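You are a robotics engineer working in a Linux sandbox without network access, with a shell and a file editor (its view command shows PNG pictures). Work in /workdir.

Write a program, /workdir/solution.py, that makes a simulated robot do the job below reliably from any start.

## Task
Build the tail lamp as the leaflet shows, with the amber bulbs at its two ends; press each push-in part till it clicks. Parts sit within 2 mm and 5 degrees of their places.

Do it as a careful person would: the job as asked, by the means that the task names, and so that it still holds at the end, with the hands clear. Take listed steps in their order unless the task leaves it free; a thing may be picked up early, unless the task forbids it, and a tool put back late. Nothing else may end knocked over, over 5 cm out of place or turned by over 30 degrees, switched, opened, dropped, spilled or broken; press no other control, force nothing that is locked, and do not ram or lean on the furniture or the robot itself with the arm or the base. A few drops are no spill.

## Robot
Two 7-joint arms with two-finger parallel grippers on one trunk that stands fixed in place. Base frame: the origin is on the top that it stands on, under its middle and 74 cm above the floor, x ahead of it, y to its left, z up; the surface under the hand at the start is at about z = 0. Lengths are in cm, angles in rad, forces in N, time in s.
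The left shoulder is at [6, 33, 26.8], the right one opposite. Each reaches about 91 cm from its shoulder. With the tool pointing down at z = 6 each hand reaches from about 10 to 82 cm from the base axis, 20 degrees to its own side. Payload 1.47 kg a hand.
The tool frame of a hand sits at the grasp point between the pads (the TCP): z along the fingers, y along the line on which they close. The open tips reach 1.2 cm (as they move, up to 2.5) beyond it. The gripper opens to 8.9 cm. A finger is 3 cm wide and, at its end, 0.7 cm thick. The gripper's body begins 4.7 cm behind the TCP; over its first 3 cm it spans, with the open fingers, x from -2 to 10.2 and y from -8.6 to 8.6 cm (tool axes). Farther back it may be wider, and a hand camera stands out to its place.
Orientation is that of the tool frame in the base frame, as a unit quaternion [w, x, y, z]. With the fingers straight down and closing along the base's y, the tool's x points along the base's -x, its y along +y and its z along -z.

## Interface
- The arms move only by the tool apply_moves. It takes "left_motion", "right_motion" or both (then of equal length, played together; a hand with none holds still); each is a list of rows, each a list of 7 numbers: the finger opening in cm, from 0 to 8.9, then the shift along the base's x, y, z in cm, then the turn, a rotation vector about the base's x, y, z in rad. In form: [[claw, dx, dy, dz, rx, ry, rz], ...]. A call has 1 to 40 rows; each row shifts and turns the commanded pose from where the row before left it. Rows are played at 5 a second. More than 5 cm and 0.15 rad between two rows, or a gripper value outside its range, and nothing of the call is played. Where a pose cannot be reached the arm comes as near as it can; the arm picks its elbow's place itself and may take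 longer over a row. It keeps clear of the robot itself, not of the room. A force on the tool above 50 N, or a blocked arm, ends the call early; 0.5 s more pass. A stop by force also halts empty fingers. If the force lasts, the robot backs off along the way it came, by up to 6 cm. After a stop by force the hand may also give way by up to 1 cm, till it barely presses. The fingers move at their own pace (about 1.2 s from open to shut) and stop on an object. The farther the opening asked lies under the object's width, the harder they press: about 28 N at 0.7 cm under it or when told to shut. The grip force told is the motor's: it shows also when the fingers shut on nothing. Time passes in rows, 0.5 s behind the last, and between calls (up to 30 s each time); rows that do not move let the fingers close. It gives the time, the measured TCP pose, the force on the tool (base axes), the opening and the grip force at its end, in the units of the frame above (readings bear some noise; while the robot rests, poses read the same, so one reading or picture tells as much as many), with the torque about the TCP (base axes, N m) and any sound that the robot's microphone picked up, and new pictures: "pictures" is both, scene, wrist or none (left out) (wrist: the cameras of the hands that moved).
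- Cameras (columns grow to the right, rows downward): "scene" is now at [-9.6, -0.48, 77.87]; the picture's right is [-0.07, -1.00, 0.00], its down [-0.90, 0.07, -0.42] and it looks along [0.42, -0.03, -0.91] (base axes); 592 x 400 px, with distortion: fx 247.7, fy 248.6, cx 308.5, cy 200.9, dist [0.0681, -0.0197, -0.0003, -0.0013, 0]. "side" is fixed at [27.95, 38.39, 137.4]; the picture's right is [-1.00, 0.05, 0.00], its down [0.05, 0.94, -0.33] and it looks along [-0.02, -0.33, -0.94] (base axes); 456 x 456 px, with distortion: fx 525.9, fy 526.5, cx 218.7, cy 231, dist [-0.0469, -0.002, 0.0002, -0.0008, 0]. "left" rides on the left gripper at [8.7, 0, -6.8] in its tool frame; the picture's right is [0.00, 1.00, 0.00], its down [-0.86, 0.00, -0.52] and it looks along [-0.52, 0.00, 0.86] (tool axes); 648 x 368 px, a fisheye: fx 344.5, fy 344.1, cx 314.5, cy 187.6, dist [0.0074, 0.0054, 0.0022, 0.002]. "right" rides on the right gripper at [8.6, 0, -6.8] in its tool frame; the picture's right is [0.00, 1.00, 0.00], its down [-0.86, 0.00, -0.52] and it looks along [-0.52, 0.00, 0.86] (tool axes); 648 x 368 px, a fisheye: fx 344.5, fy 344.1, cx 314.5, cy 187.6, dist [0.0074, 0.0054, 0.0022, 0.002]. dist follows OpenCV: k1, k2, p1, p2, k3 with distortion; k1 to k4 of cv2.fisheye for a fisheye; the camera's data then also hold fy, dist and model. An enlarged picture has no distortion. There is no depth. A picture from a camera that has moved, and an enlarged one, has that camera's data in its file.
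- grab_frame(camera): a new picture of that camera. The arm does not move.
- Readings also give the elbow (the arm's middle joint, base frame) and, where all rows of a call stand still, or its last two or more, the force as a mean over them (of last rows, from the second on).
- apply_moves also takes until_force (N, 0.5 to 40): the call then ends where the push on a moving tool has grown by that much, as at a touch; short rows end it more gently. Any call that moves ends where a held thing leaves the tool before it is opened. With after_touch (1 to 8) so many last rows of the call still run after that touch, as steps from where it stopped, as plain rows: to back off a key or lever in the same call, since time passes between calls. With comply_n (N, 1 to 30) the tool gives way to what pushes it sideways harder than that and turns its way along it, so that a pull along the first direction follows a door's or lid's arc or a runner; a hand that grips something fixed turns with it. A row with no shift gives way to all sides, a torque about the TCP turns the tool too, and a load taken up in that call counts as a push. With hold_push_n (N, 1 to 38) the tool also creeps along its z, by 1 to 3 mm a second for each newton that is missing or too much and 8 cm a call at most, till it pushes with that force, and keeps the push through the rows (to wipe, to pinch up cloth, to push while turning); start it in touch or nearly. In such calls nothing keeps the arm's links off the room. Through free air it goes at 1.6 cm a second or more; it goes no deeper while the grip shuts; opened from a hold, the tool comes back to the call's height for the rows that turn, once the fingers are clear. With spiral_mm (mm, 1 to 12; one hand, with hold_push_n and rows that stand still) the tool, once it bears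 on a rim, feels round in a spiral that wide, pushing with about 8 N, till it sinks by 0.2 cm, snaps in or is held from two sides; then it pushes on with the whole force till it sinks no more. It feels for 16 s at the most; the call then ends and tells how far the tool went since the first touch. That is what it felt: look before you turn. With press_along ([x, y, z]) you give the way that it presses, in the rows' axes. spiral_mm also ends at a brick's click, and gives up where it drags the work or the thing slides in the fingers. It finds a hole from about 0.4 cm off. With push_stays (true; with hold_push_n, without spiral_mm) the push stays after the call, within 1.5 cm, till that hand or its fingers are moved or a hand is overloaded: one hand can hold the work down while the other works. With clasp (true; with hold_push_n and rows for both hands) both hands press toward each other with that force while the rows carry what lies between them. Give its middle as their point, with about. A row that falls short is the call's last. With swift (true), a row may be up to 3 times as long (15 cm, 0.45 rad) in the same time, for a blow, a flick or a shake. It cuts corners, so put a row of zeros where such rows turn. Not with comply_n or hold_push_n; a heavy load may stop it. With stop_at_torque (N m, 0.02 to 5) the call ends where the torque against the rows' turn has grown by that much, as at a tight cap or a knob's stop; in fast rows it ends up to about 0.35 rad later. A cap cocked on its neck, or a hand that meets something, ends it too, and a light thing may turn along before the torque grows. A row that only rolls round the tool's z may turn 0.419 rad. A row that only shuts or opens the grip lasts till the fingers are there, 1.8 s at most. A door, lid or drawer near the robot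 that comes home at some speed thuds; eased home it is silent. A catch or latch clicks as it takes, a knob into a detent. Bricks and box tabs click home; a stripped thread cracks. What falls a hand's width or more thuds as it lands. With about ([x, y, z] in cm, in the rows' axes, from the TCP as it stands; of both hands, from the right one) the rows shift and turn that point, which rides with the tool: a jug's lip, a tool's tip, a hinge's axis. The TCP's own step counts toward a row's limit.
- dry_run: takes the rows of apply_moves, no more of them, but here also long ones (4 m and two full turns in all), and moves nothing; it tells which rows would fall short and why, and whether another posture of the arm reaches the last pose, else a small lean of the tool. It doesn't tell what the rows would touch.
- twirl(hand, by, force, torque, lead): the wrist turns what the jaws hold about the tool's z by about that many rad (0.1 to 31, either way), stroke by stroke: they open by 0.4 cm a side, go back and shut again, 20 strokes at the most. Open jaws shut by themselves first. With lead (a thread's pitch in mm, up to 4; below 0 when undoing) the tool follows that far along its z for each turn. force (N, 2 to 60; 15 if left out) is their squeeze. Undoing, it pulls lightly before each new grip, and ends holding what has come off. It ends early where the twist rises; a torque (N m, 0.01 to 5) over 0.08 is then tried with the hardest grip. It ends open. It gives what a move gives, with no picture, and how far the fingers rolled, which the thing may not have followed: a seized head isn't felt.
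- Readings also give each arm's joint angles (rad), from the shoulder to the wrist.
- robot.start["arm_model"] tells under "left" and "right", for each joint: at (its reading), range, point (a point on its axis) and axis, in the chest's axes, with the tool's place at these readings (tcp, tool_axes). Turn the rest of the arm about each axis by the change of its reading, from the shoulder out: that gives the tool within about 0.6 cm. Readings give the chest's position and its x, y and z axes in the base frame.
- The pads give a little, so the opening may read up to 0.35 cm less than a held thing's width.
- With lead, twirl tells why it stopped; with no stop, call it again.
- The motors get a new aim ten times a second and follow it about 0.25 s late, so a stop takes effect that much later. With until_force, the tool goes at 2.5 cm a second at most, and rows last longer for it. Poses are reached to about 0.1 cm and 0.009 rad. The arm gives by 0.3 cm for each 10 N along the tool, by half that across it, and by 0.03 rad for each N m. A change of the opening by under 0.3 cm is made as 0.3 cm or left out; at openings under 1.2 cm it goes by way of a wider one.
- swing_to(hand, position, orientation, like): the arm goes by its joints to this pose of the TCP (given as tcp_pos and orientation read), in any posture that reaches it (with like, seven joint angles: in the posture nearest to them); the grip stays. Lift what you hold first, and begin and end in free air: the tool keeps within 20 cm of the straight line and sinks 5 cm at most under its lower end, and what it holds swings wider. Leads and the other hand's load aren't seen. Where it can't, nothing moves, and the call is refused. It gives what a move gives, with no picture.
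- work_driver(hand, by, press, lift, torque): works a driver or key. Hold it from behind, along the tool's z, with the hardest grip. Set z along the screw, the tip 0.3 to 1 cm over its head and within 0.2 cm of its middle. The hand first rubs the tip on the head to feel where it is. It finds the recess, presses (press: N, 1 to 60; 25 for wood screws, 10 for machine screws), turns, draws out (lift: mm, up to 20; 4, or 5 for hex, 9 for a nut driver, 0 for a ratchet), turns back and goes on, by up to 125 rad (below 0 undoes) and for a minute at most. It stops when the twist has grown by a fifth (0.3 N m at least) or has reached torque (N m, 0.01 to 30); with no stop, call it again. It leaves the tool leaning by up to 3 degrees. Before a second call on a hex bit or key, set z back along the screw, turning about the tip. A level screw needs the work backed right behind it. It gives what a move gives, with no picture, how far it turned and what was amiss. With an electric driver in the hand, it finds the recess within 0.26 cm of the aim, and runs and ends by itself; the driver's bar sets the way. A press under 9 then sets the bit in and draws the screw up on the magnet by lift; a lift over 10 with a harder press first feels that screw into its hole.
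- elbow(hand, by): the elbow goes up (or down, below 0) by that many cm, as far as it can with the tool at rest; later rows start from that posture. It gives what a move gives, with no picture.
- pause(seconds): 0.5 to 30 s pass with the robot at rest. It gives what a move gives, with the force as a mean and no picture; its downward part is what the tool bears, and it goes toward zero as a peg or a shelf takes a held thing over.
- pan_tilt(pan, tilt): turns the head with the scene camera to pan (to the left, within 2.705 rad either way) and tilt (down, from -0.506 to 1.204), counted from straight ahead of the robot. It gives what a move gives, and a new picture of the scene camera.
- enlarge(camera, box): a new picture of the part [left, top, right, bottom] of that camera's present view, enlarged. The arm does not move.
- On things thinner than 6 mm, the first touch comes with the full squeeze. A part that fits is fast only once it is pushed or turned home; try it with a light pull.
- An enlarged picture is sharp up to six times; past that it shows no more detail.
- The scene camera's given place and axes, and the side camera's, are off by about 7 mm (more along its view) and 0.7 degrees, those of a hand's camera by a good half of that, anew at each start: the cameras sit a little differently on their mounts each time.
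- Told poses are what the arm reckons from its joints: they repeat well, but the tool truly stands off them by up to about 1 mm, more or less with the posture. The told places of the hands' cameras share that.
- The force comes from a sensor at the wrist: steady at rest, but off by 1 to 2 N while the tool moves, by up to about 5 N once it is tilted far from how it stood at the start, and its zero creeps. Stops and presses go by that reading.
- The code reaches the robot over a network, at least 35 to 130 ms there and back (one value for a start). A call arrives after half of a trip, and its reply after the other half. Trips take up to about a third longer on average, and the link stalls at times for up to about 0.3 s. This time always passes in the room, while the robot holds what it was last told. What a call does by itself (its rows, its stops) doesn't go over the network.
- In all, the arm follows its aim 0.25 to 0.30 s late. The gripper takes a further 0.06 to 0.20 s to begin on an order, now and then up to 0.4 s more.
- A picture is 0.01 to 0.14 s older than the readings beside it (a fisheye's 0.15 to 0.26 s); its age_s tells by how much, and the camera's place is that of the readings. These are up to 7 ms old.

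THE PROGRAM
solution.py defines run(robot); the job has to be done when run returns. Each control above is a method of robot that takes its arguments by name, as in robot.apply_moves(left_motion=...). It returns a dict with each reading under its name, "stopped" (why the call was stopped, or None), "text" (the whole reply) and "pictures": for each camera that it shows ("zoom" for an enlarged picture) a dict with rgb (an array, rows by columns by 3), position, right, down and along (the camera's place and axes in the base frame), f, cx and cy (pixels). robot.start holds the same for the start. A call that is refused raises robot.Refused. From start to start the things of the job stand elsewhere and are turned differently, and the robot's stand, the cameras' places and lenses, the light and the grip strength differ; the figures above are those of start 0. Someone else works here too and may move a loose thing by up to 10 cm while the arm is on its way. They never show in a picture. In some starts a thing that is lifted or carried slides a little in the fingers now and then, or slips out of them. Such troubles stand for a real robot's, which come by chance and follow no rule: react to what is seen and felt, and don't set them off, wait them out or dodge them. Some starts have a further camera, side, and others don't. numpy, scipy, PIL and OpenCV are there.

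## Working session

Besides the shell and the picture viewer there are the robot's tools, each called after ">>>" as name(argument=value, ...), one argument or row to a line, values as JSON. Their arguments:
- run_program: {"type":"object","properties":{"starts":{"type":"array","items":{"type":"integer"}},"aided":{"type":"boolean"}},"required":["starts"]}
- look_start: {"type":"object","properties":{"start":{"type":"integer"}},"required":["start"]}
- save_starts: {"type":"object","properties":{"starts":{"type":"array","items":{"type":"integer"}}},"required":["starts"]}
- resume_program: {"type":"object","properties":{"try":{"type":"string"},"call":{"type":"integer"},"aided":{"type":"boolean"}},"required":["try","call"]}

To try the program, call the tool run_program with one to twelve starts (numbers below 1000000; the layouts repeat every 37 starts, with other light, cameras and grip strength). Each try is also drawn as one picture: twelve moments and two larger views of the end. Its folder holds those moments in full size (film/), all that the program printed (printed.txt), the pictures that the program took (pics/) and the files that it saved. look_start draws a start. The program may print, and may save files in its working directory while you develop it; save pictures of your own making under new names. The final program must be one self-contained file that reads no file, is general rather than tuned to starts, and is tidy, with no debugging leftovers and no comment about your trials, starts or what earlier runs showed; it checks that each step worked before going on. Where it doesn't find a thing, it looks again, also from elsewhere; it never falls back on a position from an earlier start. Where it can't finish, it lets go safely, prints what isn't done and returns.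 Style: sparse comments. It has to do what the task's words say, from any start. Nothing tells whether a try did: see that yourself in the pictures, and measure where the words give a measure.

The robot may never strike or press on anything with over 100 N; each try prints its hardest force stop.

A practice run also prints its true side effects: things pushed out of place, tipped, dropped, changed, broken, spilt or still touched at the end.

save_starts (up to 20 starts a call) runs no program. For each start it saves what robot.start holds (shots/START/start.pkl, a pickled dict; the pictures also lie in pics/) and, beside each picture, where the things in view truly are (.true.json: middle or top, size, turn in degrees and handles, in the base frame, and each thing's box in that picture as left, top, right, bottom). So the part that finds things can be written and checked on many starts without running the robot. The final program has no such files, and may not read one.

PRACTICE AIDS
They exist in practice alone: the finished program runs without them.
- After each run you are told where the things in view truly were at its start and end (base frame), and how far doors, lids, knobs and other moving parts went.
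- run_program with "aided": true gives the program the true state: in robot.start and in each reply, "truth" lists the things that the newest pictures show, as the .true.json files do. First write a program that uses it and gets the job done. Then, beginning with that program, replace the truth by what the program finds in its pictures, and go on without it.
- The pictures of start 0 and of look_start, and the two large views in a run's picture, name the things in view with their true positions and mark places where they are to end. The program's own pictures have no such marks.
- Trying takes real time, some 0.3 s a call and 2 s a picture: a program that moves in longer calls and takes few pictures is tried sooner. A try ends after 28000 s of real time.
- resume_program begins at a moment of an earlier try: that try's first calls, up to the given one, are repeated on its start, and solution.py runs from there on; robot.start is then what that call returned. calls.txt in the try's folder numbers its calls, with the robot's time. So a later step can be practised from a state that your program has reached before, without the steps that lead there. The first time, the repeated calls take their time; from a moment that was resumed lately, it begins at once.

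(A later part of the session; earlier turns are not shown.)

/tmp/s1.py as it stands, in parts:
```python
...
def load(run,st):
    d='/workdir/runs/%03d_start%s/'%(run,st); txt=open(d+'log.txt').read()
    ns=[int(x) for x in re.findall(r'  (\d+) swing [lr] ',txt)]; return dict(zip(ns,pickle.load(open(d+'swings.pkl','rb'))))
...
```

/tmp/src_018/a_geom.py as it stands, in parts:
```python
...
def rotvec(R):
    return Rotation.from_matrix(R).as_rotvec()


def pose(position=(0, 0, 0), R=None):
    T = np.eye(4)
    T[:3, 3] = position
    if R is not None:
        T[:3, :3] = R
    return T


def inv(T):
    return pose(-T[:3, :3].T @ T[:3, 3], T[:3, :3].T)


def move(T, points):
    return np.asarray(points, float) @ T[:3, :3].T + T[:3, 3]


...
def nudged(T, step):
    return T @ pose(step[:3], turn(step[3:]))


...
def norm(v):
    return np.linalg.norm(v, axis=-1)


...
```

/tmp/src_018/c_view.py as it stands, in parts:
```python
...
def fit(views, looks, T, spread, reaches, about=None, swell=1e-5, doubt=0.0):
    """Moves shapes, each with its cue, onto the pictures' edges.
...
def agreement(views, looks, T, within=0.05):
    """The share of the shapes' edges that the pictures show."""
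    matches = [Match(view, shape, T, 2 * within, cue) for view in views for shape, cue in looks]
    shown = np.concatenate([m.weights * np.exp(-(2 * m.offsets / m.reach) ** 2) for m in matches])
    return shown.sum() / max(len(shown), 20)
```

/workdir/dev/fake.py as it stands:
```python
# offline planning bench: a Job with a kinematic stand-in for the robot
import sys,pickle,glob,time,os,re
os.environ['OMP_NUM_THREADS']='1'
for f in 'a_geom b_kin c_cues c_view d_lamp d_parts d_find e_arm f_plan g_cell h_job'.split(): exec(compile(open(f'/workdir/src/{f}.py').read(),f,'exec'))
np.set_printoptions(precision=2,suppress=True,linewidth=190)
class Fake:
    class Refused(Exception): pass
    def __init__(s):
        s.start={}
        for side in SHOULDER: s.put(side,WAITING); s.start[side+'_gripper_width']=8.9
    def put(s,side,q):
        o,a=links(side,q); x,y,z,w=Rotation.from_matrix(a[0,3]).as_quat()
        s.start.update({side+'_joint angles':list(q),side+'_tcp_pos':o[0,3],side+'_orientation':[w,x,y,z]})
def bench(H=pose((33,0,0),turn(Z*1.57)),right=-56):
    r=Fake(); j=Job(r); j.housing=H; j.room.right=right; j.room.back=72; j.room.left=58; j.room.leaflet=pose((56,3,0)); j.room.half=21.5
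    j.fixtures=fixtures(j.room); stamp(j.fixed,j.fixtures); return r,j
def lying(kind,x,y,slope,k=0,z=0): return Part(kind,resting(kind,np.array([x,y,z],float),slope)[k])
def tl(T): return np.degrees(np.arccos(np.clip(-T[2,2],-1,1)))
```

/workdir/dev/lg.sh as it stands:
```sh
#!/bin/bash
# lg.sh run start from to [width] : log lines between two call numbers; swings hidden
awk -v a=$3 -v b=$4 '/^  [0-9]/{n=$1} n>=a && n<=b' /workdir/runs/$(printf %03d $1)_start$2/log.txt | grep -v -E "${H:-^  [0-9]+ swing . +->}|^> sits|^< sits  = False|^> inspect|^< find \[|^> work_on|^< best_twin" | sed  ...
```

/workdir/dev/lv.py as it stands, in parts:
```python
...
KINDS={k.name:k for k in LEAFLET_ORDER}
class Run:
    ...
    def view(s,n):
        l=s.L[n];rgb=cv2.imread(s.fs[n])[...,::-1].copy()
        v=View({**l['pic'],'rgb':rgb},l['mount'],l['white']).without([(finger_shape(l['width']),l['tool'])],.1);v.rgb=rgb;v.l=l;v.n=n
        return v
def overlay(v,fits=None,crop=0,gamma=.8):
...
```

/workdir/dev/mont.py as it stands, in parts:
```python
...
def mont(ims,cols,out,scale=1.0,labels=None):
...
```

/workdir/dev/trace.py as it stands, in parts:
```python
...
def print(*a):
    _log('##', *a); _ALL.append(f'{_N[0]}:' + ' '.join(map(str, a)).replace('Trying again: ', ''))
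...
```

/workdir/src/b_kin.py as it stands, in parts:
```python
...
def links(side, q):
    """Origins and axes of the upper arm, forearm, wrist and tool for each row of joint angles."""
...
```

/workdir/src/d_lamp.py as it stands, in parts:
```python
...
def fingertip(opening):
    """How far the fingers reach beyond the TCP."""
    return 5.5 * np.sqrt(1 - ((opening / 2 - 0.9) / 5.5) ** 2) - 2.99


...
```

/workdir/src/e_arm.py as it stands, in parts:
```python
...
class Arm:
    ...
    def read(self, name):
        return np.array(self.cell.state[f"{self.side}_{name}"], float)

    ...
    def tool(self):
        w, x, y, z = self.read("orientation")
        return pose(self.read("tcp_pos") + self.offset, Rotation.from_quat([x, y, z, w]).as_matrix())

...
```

```bash
cd /workdir && cat > /tmp/t7.py <<'EOF'
exec(open('/workdir/dev/fake.py').read())
for s in (2,5,6,8,11,13,14,15,17,18,19,10):
    S=pickle.load(open(f'/workdir/runs/023_start{s}/swings.pkl','rb'));ref=0
    for side,q0,like,q,qo in S:
        like=np.array(like);moved=np.abs(q-q0).max()>1e-3
        ref+=not moved
        if moved and np.abs(like-q).max()>0.4:
            o=links(side,np.array([like,q]))[0]
            print(s,side[0],'from',q0,'like',like,'got',q,'dlinks',norm(o[0]-o[1]).round(1))
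    print(s,len(S),'swings',ref,'refused')
EOF
python /tmp/t7.py; cat src/b_kin.py | sed -n 1,94p
```

```text
2 r from [ 0.61 -0.02 -0.4   2.2  -0.01  0.97 -0.83] like [ 1.1   0.01 -0.95  2.4   0.01  0.73  1.71] got [ 0.51  0.   -0.37  2.4   0.    0.73  1.71] dlinks [0.  0.2 0.2 0.1]
2 252 swings 2 refused
5 255 swings 0 refused
6 r from [-0.14 -0.07  0.53  2.46  0.57  0.88  1.04] like [-0.43  0.01  1.1   2.17 -0.01  0.93  0.23] got [0.02 0.01 0.65 2.17 0.   0.93 0.23] dlinks [0.  0.2 0.1 0.1]
6 294 swings 1 refused
8 290 swings 4 refused
11 l from [-0.12 -0.06  0.22  2.3   0.18  0.84 -1.61] like [ 0.5   0.01 -0.42  2.21  0.35  0.89 -0.22] got [-0.14  0.    0.21  2.21  0.35  0.89 -0.22] dlinks [0.  0.2 0.2 0.2]
11 228 swings 8 refused
13 l from [-0.32  0.09  0.    2.23  0.    0.82 -0.32] like [-1.11  0.01  0.72  2.33 -0.01  0.8   1.71] got [-0.65  0.01  0.26  2.33 -0.    0.81  1.71] dlinks [0.  0.3 0.2 0.2]
13 208 swings 0 refused
14 l from [ 0.09  0.09  0.35  2.25 -0.04  0.81  0.46] like [-0.3  -0.03  0.72  2.37  0.02  0.79  2.5 ] got [ 0.13 -0.02  0.3   2.37  0.01  0.79  2.52] dlinks [0.  0.3 0.2 0.2]
14 r from [-0.12  0.09 -0.28  2.26  0.02  0.79 -2.59] like [ 0.77 -0.02 -0.34  2.38 -0.01  0.78 -1.66] got [ 0.3  -0.02  0.13  2.38  0.    0.78 -1.67] dlinks [0.  0.3 0.1 0.1]
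14 r from [ 1.13 -1.01  1.01  2.95  0.25  1.13 -2.14] like [ 0.69 -1.35  0.59  2.24 -0.28  2.02 -2.15] got [ 1.35 -0.96  0.49  2.19 -0.42  2.26 -1.55] dlinks [ 0.  19.6  4.7  0.2]
14 336 swings 3 refused
15 205 swings 1 refused
17 l from [-0.08  0.09 -0.22  2.21  0.02  0.84 -0.31] like [ 1.17 -0.03 -1.54  2.32 -0.04  0.82  1.76] got [ 0.48  0.   -0.85  2.32 -0.    0.83  1.73] dlinks [0.  0.9 0.3 0.2]
17 l from [-0.21  0.02  0.81  2.25 -0.02  0.88  2.69] like [-1.38  0.01  1.45  2.32 -0.02  0.82  2.7 ] got [-0.44  0.    0.51  2.32  0.    0.82  2.68] dlinks [0.  0.4 0.2 0.2]
17 200 swings 2 refused
18 l from [-0.03 -0.04 -0.02  2.4  -0.    0.78  1.52] like [ 0.74 -0.01 -0.76  2.41 -0.01  0.74  1.86] got [-0.02 -0.01  0.    2.42  0.    0.74  1.85] dlinks [0.  0.2 0.2 0.2]
18 l from [ 0.48 -0.04 -0.43  2.4  -0.03  0.78 -1.51] like [ 0.96  0.03 -0.99  2.34  0.03  0.79  0.47] got [ 0.39  0.01 -0.42  2.34  0.01  0.79  0.49] dlinks [0.  0.5 0.2 0.2]
18 l from [ 0.13 -0.09 -0.16  2.46 -0.02  0.78  2.6 ] like [-0.67 -0.02  0.65  2.43  0.03  0.71 -1.36] got [-0.22 -0.02  0.2   2.43  0.02  0.72 -1.36] dlinks [0.  0.3 0.3 0.2]
18 244 swings 3 refused
19 237 swings 6 refused
10 289 swings 13 refused


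# ---------------------------------------------------------------- the arms and the room

SHOULDER = {"left": np.array([6, 33, 26.8]), "right": np.array([6, -33, 26.8])}
SIGNS = {"left": np.array([-1, 1, -1, 1, -1, 1, -1.0]), "right": np.ones(7)}
UPPER, FORE, WRIST, HAND = np.array([[5.25, 0, 29.3], [-7.75, 0, 34.25], [-7.6, 0, 9.7], [0, 0, 14.98]])
LOWEST = np.array([-2.1, -1.4, -2.1, 0.1, -2.0, -0.4, -3.05])
HIGHEST = np.array([2.1, 1.7, 2.1, 3.02, 2.0, 2.45, 3.05])
WAITING = np.array([0, -0.6, 0, 1.6, 0, 2.14, 0])
REACHING = np.array([0, -0.1, 0, 1.8, 0, 1.44, 0])
FLANGE = np.diag([-1.0, -1, 1])
DOWN = np.diag([-1.0, 1, -1])
CAMERA = pose((8.66, 0, -6.78), turn(Y * -0.544) @ turn(Z * TAU / 4))
OPEN = 8.9
# Balls that cover an arm: link, place on it, radius toward the room, radius toward the robot.
BALLS = np.array([
    (0, 0, 0, 10, 10.5, 5), (0, 0, 0, 20, 10, 5), (0, 5.25, 0, 29.3, 12, 8),
    (1, -7.75, 0, 8, 11, 7), (1, -7.75, 0, 17, 7.5, 5), (1, -7.75, 0, 26, 8, 5),
    (2, 0, 0, 0, 9, 6), (2, -7.6, 0, 0, 7, 5), (2, -7.6, 0, 7, 4.5, 4.2),
    (3, 0, 0, -13, 4.5, 4.2), (3, 0, 2.2, -8.5, 3.8, 3.6), (3, 0, -2.2, -8.5, 3.8, 3.6),
    (3, 0, 6, -4.5, 2.6, 2.2), (3, 0, -6, -4.5, 2.6, 2.2), (3, -4, 0, -8.8, 2.6, 2.4), (3, -4, 0, -11.2, 2.6, 2.4),
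    (3, 9.3, 0, -7.8, 2.6, 2.4), (3, 5.8, 0, -10.7, 2, 1.8)])
LINK = BALLS[:, 0].astype(int)


def spin(axis, angles):
    c, s = np.cos(angles), np.sin(angles)
    R = np.zeros(np.shape(angles) + (3, 3))
    i, j = (axis + 1) % 3, (axis + 2) % 3
    R[..., axis, axis], R[..., i, i], R[..., j, j], R[..., j, i], R[..., i, j] = 1, c, c, s, -s
    return R


def links(side, q):
    """Origins and axes of the upper arm, forearm, wrist and tool for each row of joint angles."""
    q = np.atleast_2d(q) * SIGNS[side]
    upper = spin(2, q[:, 0]) @ spin(1, q[:, 1]) @ spin(2, q[:, 2])
    fore = upper @ spin(1, q[:, 3])
    wrist = fore @ spin(2, q[:, 4]) @ spin(1, q[:, 5])
    tool = wrist @ spin(2, q[:, 6]) @ FLANGE
    steps = np.stack([0 * upper[:, 0] + SHOULDER[side], upper @ UPPER, fore @ FORE, wrist @ WRIST + tool @ HAND], 1)
    return steps.cumsum(1), np.stack([upper, fore, wrist, tool], 1)


def balls(side, q):
    origins, axes = links(side, q)
    return origins[:, LINK] + np.einsum("nbij,bj->nbi", axes[:, LINK], BALLS[:, 1:4])


def postures(side, T, n=120):
    """All joint angles that put the tool at T, one family for each angle of the last joint."""
    q7 = np.linspace(-2.95, 2.95, n)
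    wrist = T[:3, :3] @ FLANGE @ spin(2, -q7)
    reach = T[:3, 3] - T[:3, :3] @ HAND - wrist @ WRIST - SHOULDER[side]
    bend = ((reach ** 2).sum(1) - UPPER @ UPPER - FORE @ FORE) / (2 * norm(UPPER) * norm(FORE))
    q4 = np.arccos(np.clip(bend, -1, 1)) + np.arctan2(UPPER[0], UPPER[2]) - np.arctan2(FORE[0], FORE[2])
    in_fore, in_wrist = spin(1, -q4) @ UPPER + FORE, np.einsum("nji,nj->ni", wrist, reach)
    sine = -in_wrist[:, 1] / np.minimum(in_fore[:, 0], -1e-6)
    valid = (np.abs(bend) < 1) & (np.abs(sine) < 1)
    found = []
    for q5 in (np.arcsin(np.clip(sine, -1, 1)), wrap(np.pi - np.arcsin(np.clip(sine, -1, 1)))):
        q6 = wrap(np.arctan2(in_fore[:, 0] * np.cos(q5), in_fore[:, 2]) - np.arctan2(in_wrist[:, 0], in_wrist[:, 2]))
        R = wrist @ spin(1, -q6) @ spin(2, -q5) @ spin(1, -q4)
        for s in (1, -1):
            shoulder = (np.arctan2(s * R[:, 1, 2], s * R[:, 0, 2]), s * np.arccos(np.clip(R[:, 2, 2], -1, 1)),
                        np.arctan2(s * R[:, 2, 1], -s * R[:, 2, 0]))
            found.append(np.stack([*shoulder, q4, q5, q6, q7], 1)[valid])
    q = np.vstack(found) * SIGNS[side]
    return q[((q > LOWEST + 0.06) & (q < HIGHEST - 0.06)).all(1)]


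class Room:
    """What the arms must keep off: the table, two walls, the leaflet and the robot's own columns."""

    def __init__(self):
        self.right, self.back, self.left = -52.0, 66.0, 54.0
        self.leaflet, self.half = pose((49, 5, 0)), 35.0

    def gap(self, points, radius):
        x, y, z = np.moveaxis(points, -1, 0)
        behind, aside, _ = np.moveaxis(move(inv(self.leaflet), points), -1, 0)
        outside = np.stack([z * 0.515 - behind * 0.857, np.abs(aside) - self.half, z - 26])
        leaflet = np.where(outside.max(0) > 0, norm(np.moveaxis(np.maximum(outside, 0), 0, -1)), outside.max(0))
        shelf = np.maximum(self.left + 2 - y, z - 16)
        return np.min([y - self.right, self.back - x, leaflet, shelf, z], axis=0) - radius

    @staticmethod
    def gap_to_robot(points, radius):
        x, y, z = np.moveaxis(points, -1, 0)
        gaps = [np.hypot(x + np.maximum(z - 30, 0) * 0.18, y) - np.where(z < 3, 6.5, np.where(z > 62, 9, 3.5))]
        for sx, sy, sz in SHOULDER.values():
            gaps += [np.hypot(np.hypot(x - sx, y - sy), np.maximum(z - sz, 0)) - 7.1, norm(points - (sx, sy, sz)) - 11]
        return np.min(gaps, axis=0) - radius
```

```bash
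cd /workdir && cat dev/routes.py; sh dev/lg.sh 23 11 340 362 200 | grep -v "^< direct.*None" | head -30;  sh dev/lg.sh 23 2 748 758 200 | grep -v "^< direct.*None" | head
```

```text
exec(open('/workdir/dev/fake.py').read())
def pairs(runs=(22,)):
    out=[]
    for d in sorted(sum([glob.glob('/workdir/runs/%03d_start*/'%r) for r in runs],[])):
        txt=open(d+'log.txt').read(); ms=re.findall(r'  (\d+) swing [lr] .*? w([\d.]+) g',txt); sw=pickle.load(open(d+'swings.pkl','rb'))
        bad=set(map(int,re.findall(r'(\d+) swing_to REFUSED',txt)+re.findall(r'  (\d+) swing [lr] .*STOP',txt))); first=None
        for i,((n,w),(side,q0,g,q1,o)) in enumerate(zip(ms,sw)):
            n=int(n)
            if first is None: first=(q0,False)
            if n in bad: first=(first[0],True)
            if i+1<len(ms) and int(ms[i+1][0])==n+1 and sw[i+1][0]==side: continue
            if not first[1]: out.append((d[14:-1]+':%d'%n,side,first[0],np.array(g),o,float(w)))
            first=None
    return out
if __name__=='__main__':
    P=pairs(); r,j=bench(); legs=[]; t0=time.time(); lens=[]
    for name,side,q0,g,o,w in P[::int(sys.argv[1])]:
        a=j.arms[side]; r.put(side,q0); r.put(a.other.side,o); a.claw=w
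        # lowest tips at either end set the floor
        org,ax=links(side,np.array([q0,g])); low=(org[:,3,None]+np.einsum('nij,kj->nki',ax[:,3],a.tips))[...,2].min()
        Job.floor=property(lambda s,f=max(6.7,min(low-0.6,11)):f)
        try:
            st=a.route(g); legs.append(len(st)); lens.append(np.abs(np.diff([q0]+st,axis=0))[:,:6].max(1).sum())
        except NoWay: legs.append(0); print(name,side,q0*SIGNS[side],g*SIGNS[side],org[:,3].round(0).ravel(),a.gaps([q0,g],True,o).min(0).round(1))
    print(len(legs),np.bincount(legs),'len %.2f'%np.mean(lens),'%.3fs each'%((time.time()-t0)/len(legs)))
 340 l [0 0 0] -> [17.23 12.02 12.18] t0 F[0 0.2 1.3] w2.68 g0 
 343 swing_to REFUSED it found no way there; nothing moved
 345 swing_to REFUSED it found no way there; nothing moved
 347 swing_to REFUSED it found no way there; nothing moved
 348 l [0.29 -1.63 2.05] -> [26.78 19.85 18.17] t86 F[2.2 0.8 1 ] w2.68 g0 
 349 swing_to REFUSED it found no way there; nothing moved
 350 swing_to REFUSED it found no way there; nothing moved
 351 l [-4.17 -4.77 -4.35] -> [22.61 15.1 13.87] t73 F[2.1 0.3 1.2] w2.68 g0 
 352 swing_to REFUSED it found no way there; nothing moved
 353 l [-6.08 -5.02 -3.23] -> [16.53 10.01 10.54] t61 F[2.1 0.3 1.1] w2.68 g0 
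 354 l [0 0 -7.87]  -> [16.55 10.04 2.86] t61 F[1.8 0 0.9] w2.68 g0 
 355 l [0 0 0] -> [16.55 10.04 2.85] t61 F[1.8 0 1.2] w1.92 g28 
 356 l [0 0 8.5] -> [16.6 10.06 11.33] t61 F[1.6 0 0.7] w1.92 g28 
> set_down left {[19.05 8.34 3.65] t150 y-60}
## Trying again: there is no free way for the arm.
> put_aside left
> set_down left {[17.2 8.26 3.64] t150 y-120}
 361 l [0 0 -8.6]  -> [17.21 8.25 3.53] t30 F[0.1 -0.1 1.9] w1.92 g28 STOP touch 
 362 l [0 0 0] -> [17.21 8.25 3.53] t30 F[0.4 0.1 1.5] w2.91 g0 
< inspect = [right [V144 V145]] <relay [18.44 -9.65 1.4 ] t91 y96 s1.00>
> restage right <relay [18.44 -9.65 1.4 ] t91 y96 s1.00> {[0 5.54 2.3 ] t0 y0}
< direct <relay [18.45 -9.6 2.17] t0 y70 s1.00> {[29.98 0.23 2.3 ] t0 y78} = [0.60 {[0.1 -0.39 5.15] t170 y-75} 2.80 {[29.98 0.23 2.1 ] t0 y-102}] pitch 10 tip [-0.01 0.03 2.7 ] pick tilt 10
> pick right <relay [18.44 -9.65 1.4 ] t91 y96 s1.00> {[1.57 -0.28 4.17] t140 y-10} 2.80
 754 r [0 0 0] -> [25.35 -13.61 12.01] t23 F[-0.1 0.2 1.7] w3.52 g0 
## Trying again: there is no free way for the arm.
 755 r [0 0 0] -> [25.35 -13.61 12 ] t23 F[-0.2 0 1.4] w8.87 g0 
```

```bash
cd /workdir && f() { sh dev/lg.sh 23 $1 $2 $3 175 | grep -v -E "^ [0-9]+ (l|r) \[0 0 0\] ->|^< direct.*None|^> line_up|^> insert"; }; f 18 425 453; echo; f 8 360 389; echo; f 14 535 575
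```

```text
 429 r [-0.02 -0.01 -8.32]  -> [22.1 -13.27 3.1 ] t48 F[0.3 -0.1 0.4] w4.89 g0 
 431 r [0 0 8.57] -> [22.08 -13.29 11.67] t48 F[0.4 -0.2 0.1] w4.20 g20 
< find_held V96 = <small lens [-0.45 0.01 3.02] t171 y90 s0.74> moved [-0.46 0.01 0.36] [0 -0.86 0 ]
< find_held V97 = <small lens [-0.45 0.01 3.02] t171 y90 s0.74> moved [0 0 0] [0 0 0]
< refit_housing [V97] = [{[35.47 2.21 0.02] t0 y-88} 0.79] moved [0 -0.07 0.02] -0.000
< line_up = [{[30.09 2.01 7.52] t171 y3} True]
 439 r [-0.35 0.04 -6.36]  -> [30.14 2.06 9.83] t10 F[0.8 -0.4 1.2] w4.20 g20 STOP touch 
 440 r [0 0 0] hold_push_n=8 spiral_mm=3 -> [30.39 1.98 9.46] t10 F[-0.7 -0.1 1.5] w4.20 g20 STOP it sank and bears again, or is held from two sides [0.21, -0.12, -0.28]
 441 r [0 0 3.88] -> [30.4 2.02 13.37] t10 F[0.4 -0.1 0.4] w4.20 g20 
< find_held V98 = <small lens [-0.47 0.01 3 ] t170 y90 s0.67> moved [-0.02 0 -0.02] [0 0 0]
< find_held V99 = <small lens [-0.47 0.01 3 ] t170 y90 s0.67> moved [0 0 0] [0 0 0]
< refit_housing [V99] = [{[35.51 2.22 0.01] t0 y-88} 0.77] moved [0.04 0 0.01] 0.002
< line_up = [{[30.14 2.01 7.49] t170 y3} True]
 448 r [0.03 -0.02 -6.34]  -> [30.23 2.03 9.56] t10 F[0.5 -0.3 1.1] w4.20 g20 STOP touch 
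 449 r [0 0 0] hold_push_n=8 spiral_mm=3 -> [30.35 2.09 9.42] t10 F[-0.2 -1.1 2.2] w4.20 g20 STOP it sank and bears again, or is held from two sides [0.14, 0.01, -0.1]
 450 r [0 0 3.9] -> [30.37 2.12 13.3 ] t10 F[0.2 -0.2 0.4] w4.20 g20 
< find_held V100 = <small lens [-0.47 0.01 3 ] t170 y90 s0.67> moved [0 0 0] [0 0 0]
## Trying again: the small lens does not find its seat.
> put_aside right
> set_down right {[21.03 -11.38 4.63] t170 y-120}

 361 r [0 0 7.68] -> [28.82 -29.23 13.14] t10 F[0.7 0.7 -1.1] w5.81 g28 
< find_held V83 = <indicator lens [0.24 -0.01 2.28] t170 y90 s0.71> moved [0 -0.01 0 ] [0 0 0]
< find_held V84 = <indicator lens [0.22 0 2.78] t168 y90 s0.71> moved [-0.02 0 0.51] [0 -0.04 0 ]
< find_held V85 = <indicator lens [0.22 0 2.75] t168 y90 s0.82> moved [-0.02 0 0.47] [0 -0.04 0 ]
< find_held V86 = <indicator lens [0.22 0 2.75] t168 y90 s0.82> moved [0 0 0] [0 0 0]
< refit_housing [V86] = [{[36.72 4.26 0.04] t0 y-89} 0.81] moved [-0.04 0.11 0.03] 0.000
< line_up = [{[37.7 -5.1 7.78] t168 y-179} True]
 374 r [-0.07 0.14 -6.3 ]  -> [37.73 -5.06 9.11] t12 F[0.3 0.5 0.3] w5.81 g27 STOP touch 
 375 r [0 0 0] hold_push_n=8 spiral_mm=3 -> [37.79 -5.12 8.69] t15 F[-3.1 -4.2 9.4] w5.81 g28 [0.05, -0.08, -0.39]
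 376 r [0 0 5.36] -> [37.92 -4.98 13.82] t14 F[0.4 0.7 -0.8] w5.81 g27 
< find_held V87 = <indicator lens [0.11 -0.02 3.54] t165 y90 s0.61> moved [-0.11 -0.02 0.79] [0 -0.05 0 ]
 380 r [0 0 1] -> [12.1 -5.44 15.6 ] t0 F[0.5 0.4 -0.7] w5.81 g27 
< find_held V88 = <indicator lens [0.11 -0.02 3.54] t165 y90 s0.61> moved [0 0 0] [0 0 0]
< refit_housing [V88] = [{[36.71 4.26 0.05] t0 y-89} 0.83] moved [0 0 0.04] 0.000
< line_up = [{[37.94 -5.08 8.53] t165 y-179} True]
 384 r [0.02 0.01 -6.3 ]  -> [37.87 -5.06 9.01] t15 F[0.5 0.5 -0.2] w5.81 g27 STOP touch 
 385 r [0 0 0] hold_push_n=8 spiral_mm=3 -> [37.81 -5.24 8.98] t15 F[2.1 -2.2 6.5] w5.83 g28 [-0.07, -0.21, 0.01]
 386 r [0 0 5.78] -> [37.8 -5.24 14.44] t15 F[0.7 0.5 -0.8] w5.81 g27 
< find_held V89 = <indicator lens [-0.07 0 3.7 ] t160 y90 s0.61> moved [-0.19 0.02 0.17] [0 -0.08 0 ]
## Trying again: the indicator lens does not find its seat.
> put_aside right
> set_down right {[20.69 -4.68 5.76] t160 y-120}

 538 l [0 0 -4.54]  -> [35.63 -18.45 7.28] t4 F[-0.5 1.2 0.7] w6.52 g0 
 540 l [0 0 5.71] -> [35.65 -18.45 13.09] t4 F[-0.1 1.5 -0.2] w5.80 g27 
< find_held V107 = <indicator lens [-0.04 -0.04 1.9 ] t179 y-0 s0.52> moved [0 -0.04 0 ] [0 0 0]
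< find_held V108 = <indicator lens [-0.04 -0.04 1.9 ] t179 y-0 s0.52> moved [0 0 0] [0 0 0]
< refit_housing [V108] = [{[35.49 -9.21 -0.02] t0 y-88} 0.80] moved [0.15 0.12 -0.01] 0.003
< line_up = [{[35.84 -18.54 6.98] t179 y92} True]
 547 l [0.2 0.1 -6.36]  -> [35.78 -18.56 8.33] t1 F[-0.7 1.3 0.4] w5.80 g27 STOP touch 
 548 l [0 0 0] hold_push_n=8 spiral_mm=3 -> [35.75 -18.63 7.89] t1 F[-2.4 3.9 10.8] w5.85 g28 [-0.04, -0.01, -0.01]
 549 l [0 0 5.29] -> [35.75 -18.4 12.48] t1 F[-0.1 1.5 -0.1] w5.85 g28 
< find_held V109 = <indicator lens [-0.05 -0.04 1.88] t179 y-0 s0.53> moved [-0.01 0 -0.01] [0 0 0]
< find_held V110 = <indicator lens [-0.06 -0.04 2.65] t178 y0 s0.57> moved [-0.01 0 0.76] [0 -0.02 0 ]
< find_held V111 = <indicator lens [-0.05 -0.03 1.88] t179 y-0 s0.53> moved [-0.01 0.01 -0.01] [0 0 0]
< find_held V112 = <indicator lens [-0.05 -0.03 1.88] t179 y-0 s0.53> moved [0 0 0] [0 0 0]
< refit_housing [V112] = [{[35.5 -9.23 -0.03] t0 y-88} 0.81] moved [0 -0.02 -0.02] -0.000
< line_up = [{[35.83 -18.55 6.96] t179 y92} True]
 562 l [0 0.03 -6.35]  -> [35.9 -18.54 8.86] t1 F[-0.4 1.7 0.7] w5.80 g28 STOP touch 
 563 l [0 0 0] hold_push_n=8 spiral_mm=3 -> [35.69 -18.59 8.37] t0 F[-0.4 2.6 2.4] w5.80 g28 STOP it sank and bears again, or is held from two sides [-0.16, -0.04, -0.44]
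 564 l [0 0 4.46] -> [35.73 -18.58 12.76] t0 F[-0.2 1.6 -0.2] w5.80 g28 
< find_held V113 = <indicator lens [-0.06 -0.04 1.87] t179 y-0 s0.53> moved [0 -0.01 0 ] [0 0 0]
## Trying again: the indicator lens does not find its seat.
> put_aside left
> set_down left {[18.45 1.39 4.12] t179 y150}
 569 l [0 0 -9.25]  -> [18.45 1.42 5.8 ] t1 F[-0.6 2 1.3] w5.80 g27 STOP touch 
## Putting a part down: the hand met something on its way down.
 570 l [0 0 -3]  -> [18.47 1.39 5.8 ] t1 F[-0.5 2.1 0.9] w5.80 g28 STOP touch 
 572 l [0 0 5.41] -> [18.44 1.42 11.22] t1 F[-0.2 1.4 -0.1] w6.41 g0 
```

```bash
cd /workdir && python dev/lv.py 23 18:96,97 8:83,85,87,89 14:107,109,110,113 c=5 s=.6; sh dev/lg.sh 23 18 400 429 230 | grep -E "inspect|pick|direct.*pitch|set_down"
```

```text
< inspect = [right [V90 V91 V92]] <small lens [21.98 -24.04 1.37] t89 y113 s0.62>
< direct <small lens [20.85 -11.55 2.1 ] t90 y-150 s1.00> {[30.14 2.07 2.85] t0 y-88} = [2.37 {[0 -1.55 3.78] t150 y-90} 4.20 {[30.14 2.07 2.65] t0 y-88}] pitch 30 tip [0 -0.36 1.73] pick tilt 60
> pick right <small lens [21.98 -24.04 1.37] t89 y113 s0.62> {[0 -1.73 0.87] t70 y90} 4.20
> set_down right {[20.48 -10.92 3.83] t160 y120}
< inspect = [right [V93 V94 V95]] <small lens [21.04 -11.57 1.35] t88 y30 s1.00>
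< direct <small lens [21.04 -11.57 1.35] t88 y30 s1.00> {[30.14 2.07 2.85] t0 y-88} = [2.52 {[0 1.81 3.65] t140 y90} 4.20 {[30.14 2.07 2.65] t0 y92}] pitch 40 tip [0 0.28 1.83] pick tilt 48
> pick right <small lens [21.04 -11.57 1.35] t88 y30 s1.00> {[0 1.81 3.65] t140 y90} 4.20
```

View /workdir/pics/m.png

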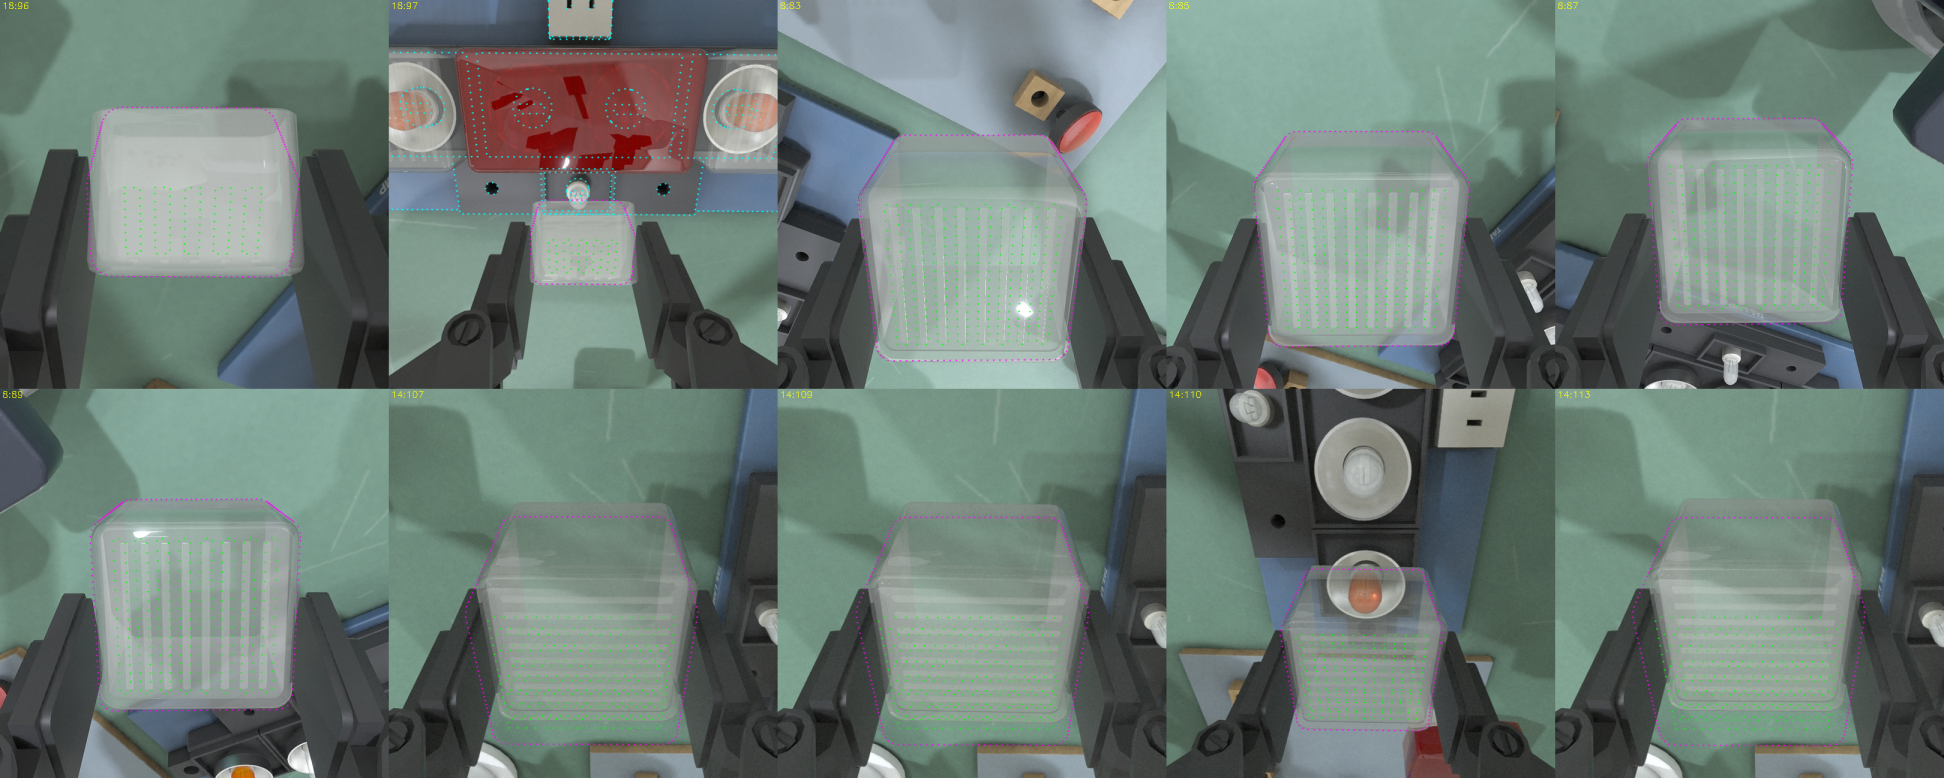

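```bash
cd /workdir && python dev/lv.py 23 18:90,91,92,93,94,95,101,102,103,104 c=5 s=.6 crop=4; sh dev/lg.sh 23 18 453 560 230 | grep -E "inspect.*lens|pick.*lens|direct.*pitch|set_down|find_held|##" | cut -c1-150
```

```text
< inspect = [right [V101 V102 V103]] <small lens [20.82 -11.29 1.31] t89 y150 s1.00>
< direct <small lens [20.82 -11.29 1.31] t89 y150 s1.00> {[30.17 2 2.85] t0 y-88} = [2.21 {[0 1.81 3.65] t140 y90} 4.20 {[30.17 2 2.65] t0 y92}] pitch
< direct <small lens [20.82 -11.29 1.31] t89 y150 s1.00> {[30.17 2 2.85] t0 y-88} = [2.39 {[0 1.81 3.65] t140 y90} 4.20 {[30.17 2 2.65] t0 y92}] pitch
> pick right <small lens [20.82 -11.29 1.31] t89 y150 s1.00> {[0 1.81 3.65] t140 y90} 4.20
< find_held V104 = <small lens [-0.46 -0.01 2.74] t168 y90 s0.71> moved [-0.49 0 0.01] [0 -0.91 -0.01]
< find_held V105 = <small lens [-0.46 -0.01 2.74] t168 y90 s0.71> moved [0 0 0] [0 0 0]
< find_held V106 = <small lens [-0.44 -0.01 2.76] t168 y90 s0.66> moved [0.01 0 0.02] [0 0 0]
< find_held V107 = <small lens [-0.44 -0.01 2.76] t168 y90 s0.66> moved [0 0 0] [0 0 0]
< find_held V108 = <small lens [-0.46 -0.01 2.75] t168 y89 s0.67> moved [-0.01 0 -0.01] [0 0 0]
## Trying again: the small lens does not find its seat.
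> set_down right {[21 -11.28 4.39] t168 y-91}
< inspect = [right [V109 V110 V111]] <small lens [21.18 -10.88 1.35] t88 y-0 s1.00>
< direct <small lens [21.18 -10.88 1.35] t88 y-0 s1.00> {[30.13 2 2.85] t0 y-88} = [2.17 {[0 -1.38 3.88] t150 y-90} 4.20 {[30.13 2 2.65] t0 y-88}] pit
> pick right <small lens [21.18 -10.88 1.35] t88 y-0 s1.00> {[0 -1.38 3.88] t150 y-90} 4.20
< find_held V112 = <small lens [-0.07 0.04 2.46] t147 y-90 s0.78> moved [-0.04 0.04 -0.21] [0 0.06 0 ]
< find_held V113 = <small lens [-0.07 0.04 2.46] t147 y-90 s0.78> moved [0 0 0] [0 0 0]
< direct <round reflector [49.29 -18.77 1.22] t54 y-3 s0.56> {[29.81 7.85 1.8 ] t0 y-88} = [2.55 {[-0.01 -0.2 3.52] t180 y-93} 3.18 {[29.81 7.85 2.05]
```

View /workdir/pics/m.png

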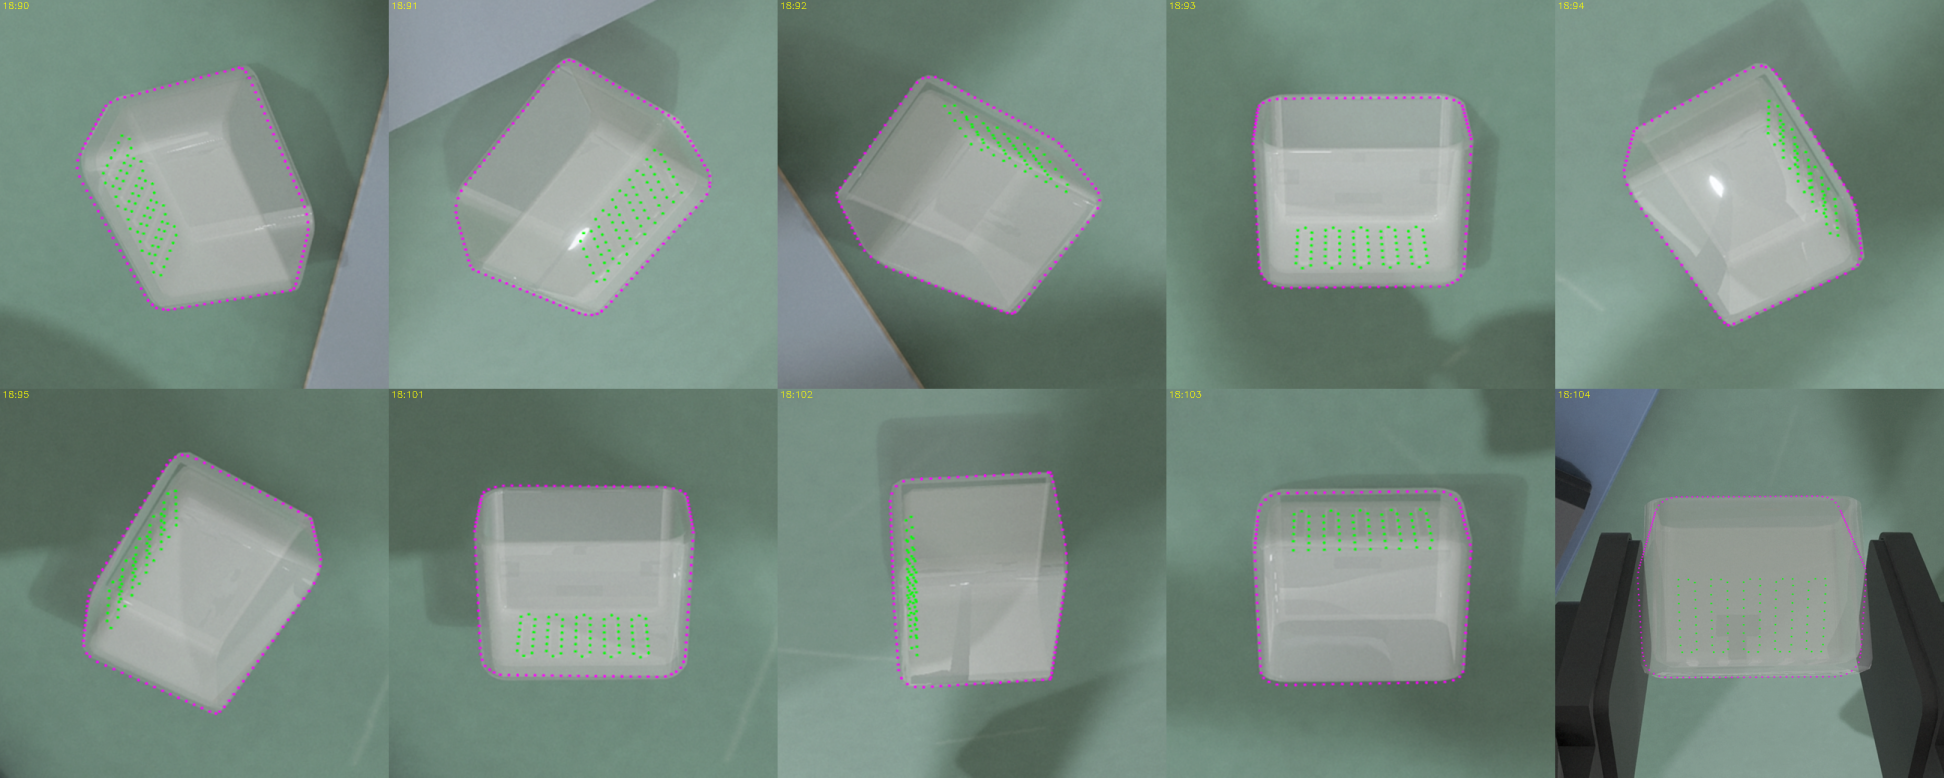

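```bash
cd /workdir && cat > /tmp/t8.py <<'EOF'
import sys
sys.argv=['x']
exec(open('/workdir/dev/lv.py').read())
ims=[];tags=[]
for s,n in ((18,96),(18,104),(14,107),(14,113)):
    R=Run(23,s);v=R.view(n);l=v.l;kind=KINDS[l['held'][0]];tool=l['tool'];P=l['held'][1];span=l['width']
    about = tool @ pose(np.clip(move(P, Z * (kind.low + kind.top) / 2), (-1.2, 0, -1), (1.2, 0, fingertip(span) - 0.3)))
    def attempt(T, spread, reaches):
        if len(reaches) > 3: T = fit([v], kind.colours, T, spread, reaches, about, 0.02, 0.03)
        T = fit([v], kind.looks, T, spread, reaches[-3:], about, 0.02, 0.03)
        return agreement([v], kind.looks, T, 0.06), T
    still, slid = (0.06, 0.05, 0.08, 0.01, 0.02, 0.01), (0.1, 0.05, 0.5, 0.01, 0.15, 0.01)
    res=[('still',attempt(tool@P,still,(.2,.1,.07))),('slid',attempt(tool@P,slid,(0.6, 0.35, 0.2, 0.1, 0.07)))]
    for z in (0,.6,1.2,1.8):
        for p in (0,-.35,-.8): res.append((f'{z}/{p}',attempt(nudged(about, np.array([0, 0, z, 0, p, 0])) @ inv(about) @ tool @ P, slid, (0.4, 0.25, 0.12, 0.07))))
    print(s,n,' '.join(f"{k}:{sc:.2f}+{agreement([v],kind.marks,T,.06):.2f}({(inv(tool)@T@pose(kind.shape.middle))[2,3]-move(P,kind.shape.middle)[2]:.1f},{rotvec((inv(tool)@T@inv(P))[:3,:3])[1]:.2f})" for k,(sc,T) in res))
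    for k,(sc,T) in (res[0],max(res,key=lambda r:r[1][0])): ims.append(overlay(v,[(kind.name,T)]));tags.append(f'{s}:{n} {k} {sc:.2f}')
mont(ims,4,'/workdir/pics/m.png',.7,tags)
EOF
python /tmp/t8.py
```

```text
18 96 still:0.28+0.00(-0.0,-0.01) slid:0.43+0.10(-0.5,0.02) 0/0:0.44+0.10(-0.5,0.02) 0/-0.35:0.70+0.19(-0.3,0.04) 0/-0.8:0.51+0.04(-0.2,-0.66) 0.6/0:0.13+0.00(0.4,0.08) 0.6/-0.35:0.51+0.02(0.1,-0.29) 0.6/-0.8:0.74+0.00(0.4,-0.86) 1.2/0:0.14+0.00(0.8,0.13) 1.2/-0.35:0.26+0.00(0.3,-0.25) 1.2/-0.8:0.29+0.00(0.5,-0.74) 1.8/0:0.13+0.00(1.2,0.10) 1.8/-0.35:0.15+0.00(1.0,-0.27) 1.8/-0.8:0.19+0.00(1.4,-0.82)
18 104 still:0.12+0.00(-0.0,0.00) slid:0.49+0.08(-0.5,-0.10) 0/0:0.36+0.04(-0.3,-0.12) 0/-0.35:0.48+0.05(-0.3,-0.29) 0/-0.8:0.71+0.01(0.0,-0.91) 0.6/0:0.13+0.00(0.4,0.00) 0.6/-0.35:0.35+0.01(0.0,-0.34) 0.6/-0.8:0.70+0.01(0.1,-0.89) 1.2/0:0.12+0.00(0.7,0.05) 1.2/-0.35:0.14+0.00(0.8,-0.29) 1.2/-0.8:0.16+0.00(0.6,-0.78) 1.8/0:0.14+0.00(1.3,-0.00) 1.8/-0.35:0.16+0.00(1.2,-0.32) 1.8/-0.8:0.16+0.00(1.4,-0.81)
14 107 still:0.51+0.11(-0.0,-0.00) slid:0.53+0.23(0.2,-0.20) 0/0:0.53+0.23(0.2,-0.20) 0/-0.35:0.46+0.17(-0.0,-0.26) 0/-0.8:0.49+0.14(-0.0,-0.84) 0.6/0:0.56+0.06(0.6,0.07) 0.6/-0.35:0.33+0.16(0.5,-0.36) 0.6/-0.8:0.52+0.12(0.9,-0.57) 1.2/0:0.81+0.03(1.1,-0.01) 1.2/-0.35:0.74+0.11(0.7,-0.08) 1.2/-0.8:0.38+0.14(1.3,-1.02) 1.8/0:0.47+0.15(1.9,0.01) 1.8/-0.35:0.61+0.16(1.6,-0.26) 1.8/-0.8:0.61+0.13(1.7,-0.78)
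14 113 still:0.51+0.11(-0.0,-0.00) slid:0.53+0.14(0.1,-0.04) 0/0:0.53+0.14(0.1,-0.04) 0/-0.35:0.44+0.15(-0.1,-0.22) 0/-0.8:0.47+0.19(-0.0,-0.83) 0.6/0:0.40+0.18(0.7,-0.04) 0.6/-0.35:0.37+0.15(0.5,-0.28) 0.6/-0.8:0.29+0.22(0.6,-0.81) 1.2/0:0.64+0.05(1.0,0.08) 1.2/-0.35:0.42+0.12(1.3,-0.33) 1.2/-0.8:0.60+0.18(0.8,-0.98) 1.8/0:0.64+0.06(2.1,-0.13) 1.8/-0.35:0.68+0.10(1.5,-0.20) 1.8/-0.8:0.60+0.14(2.0,-0.82)
```

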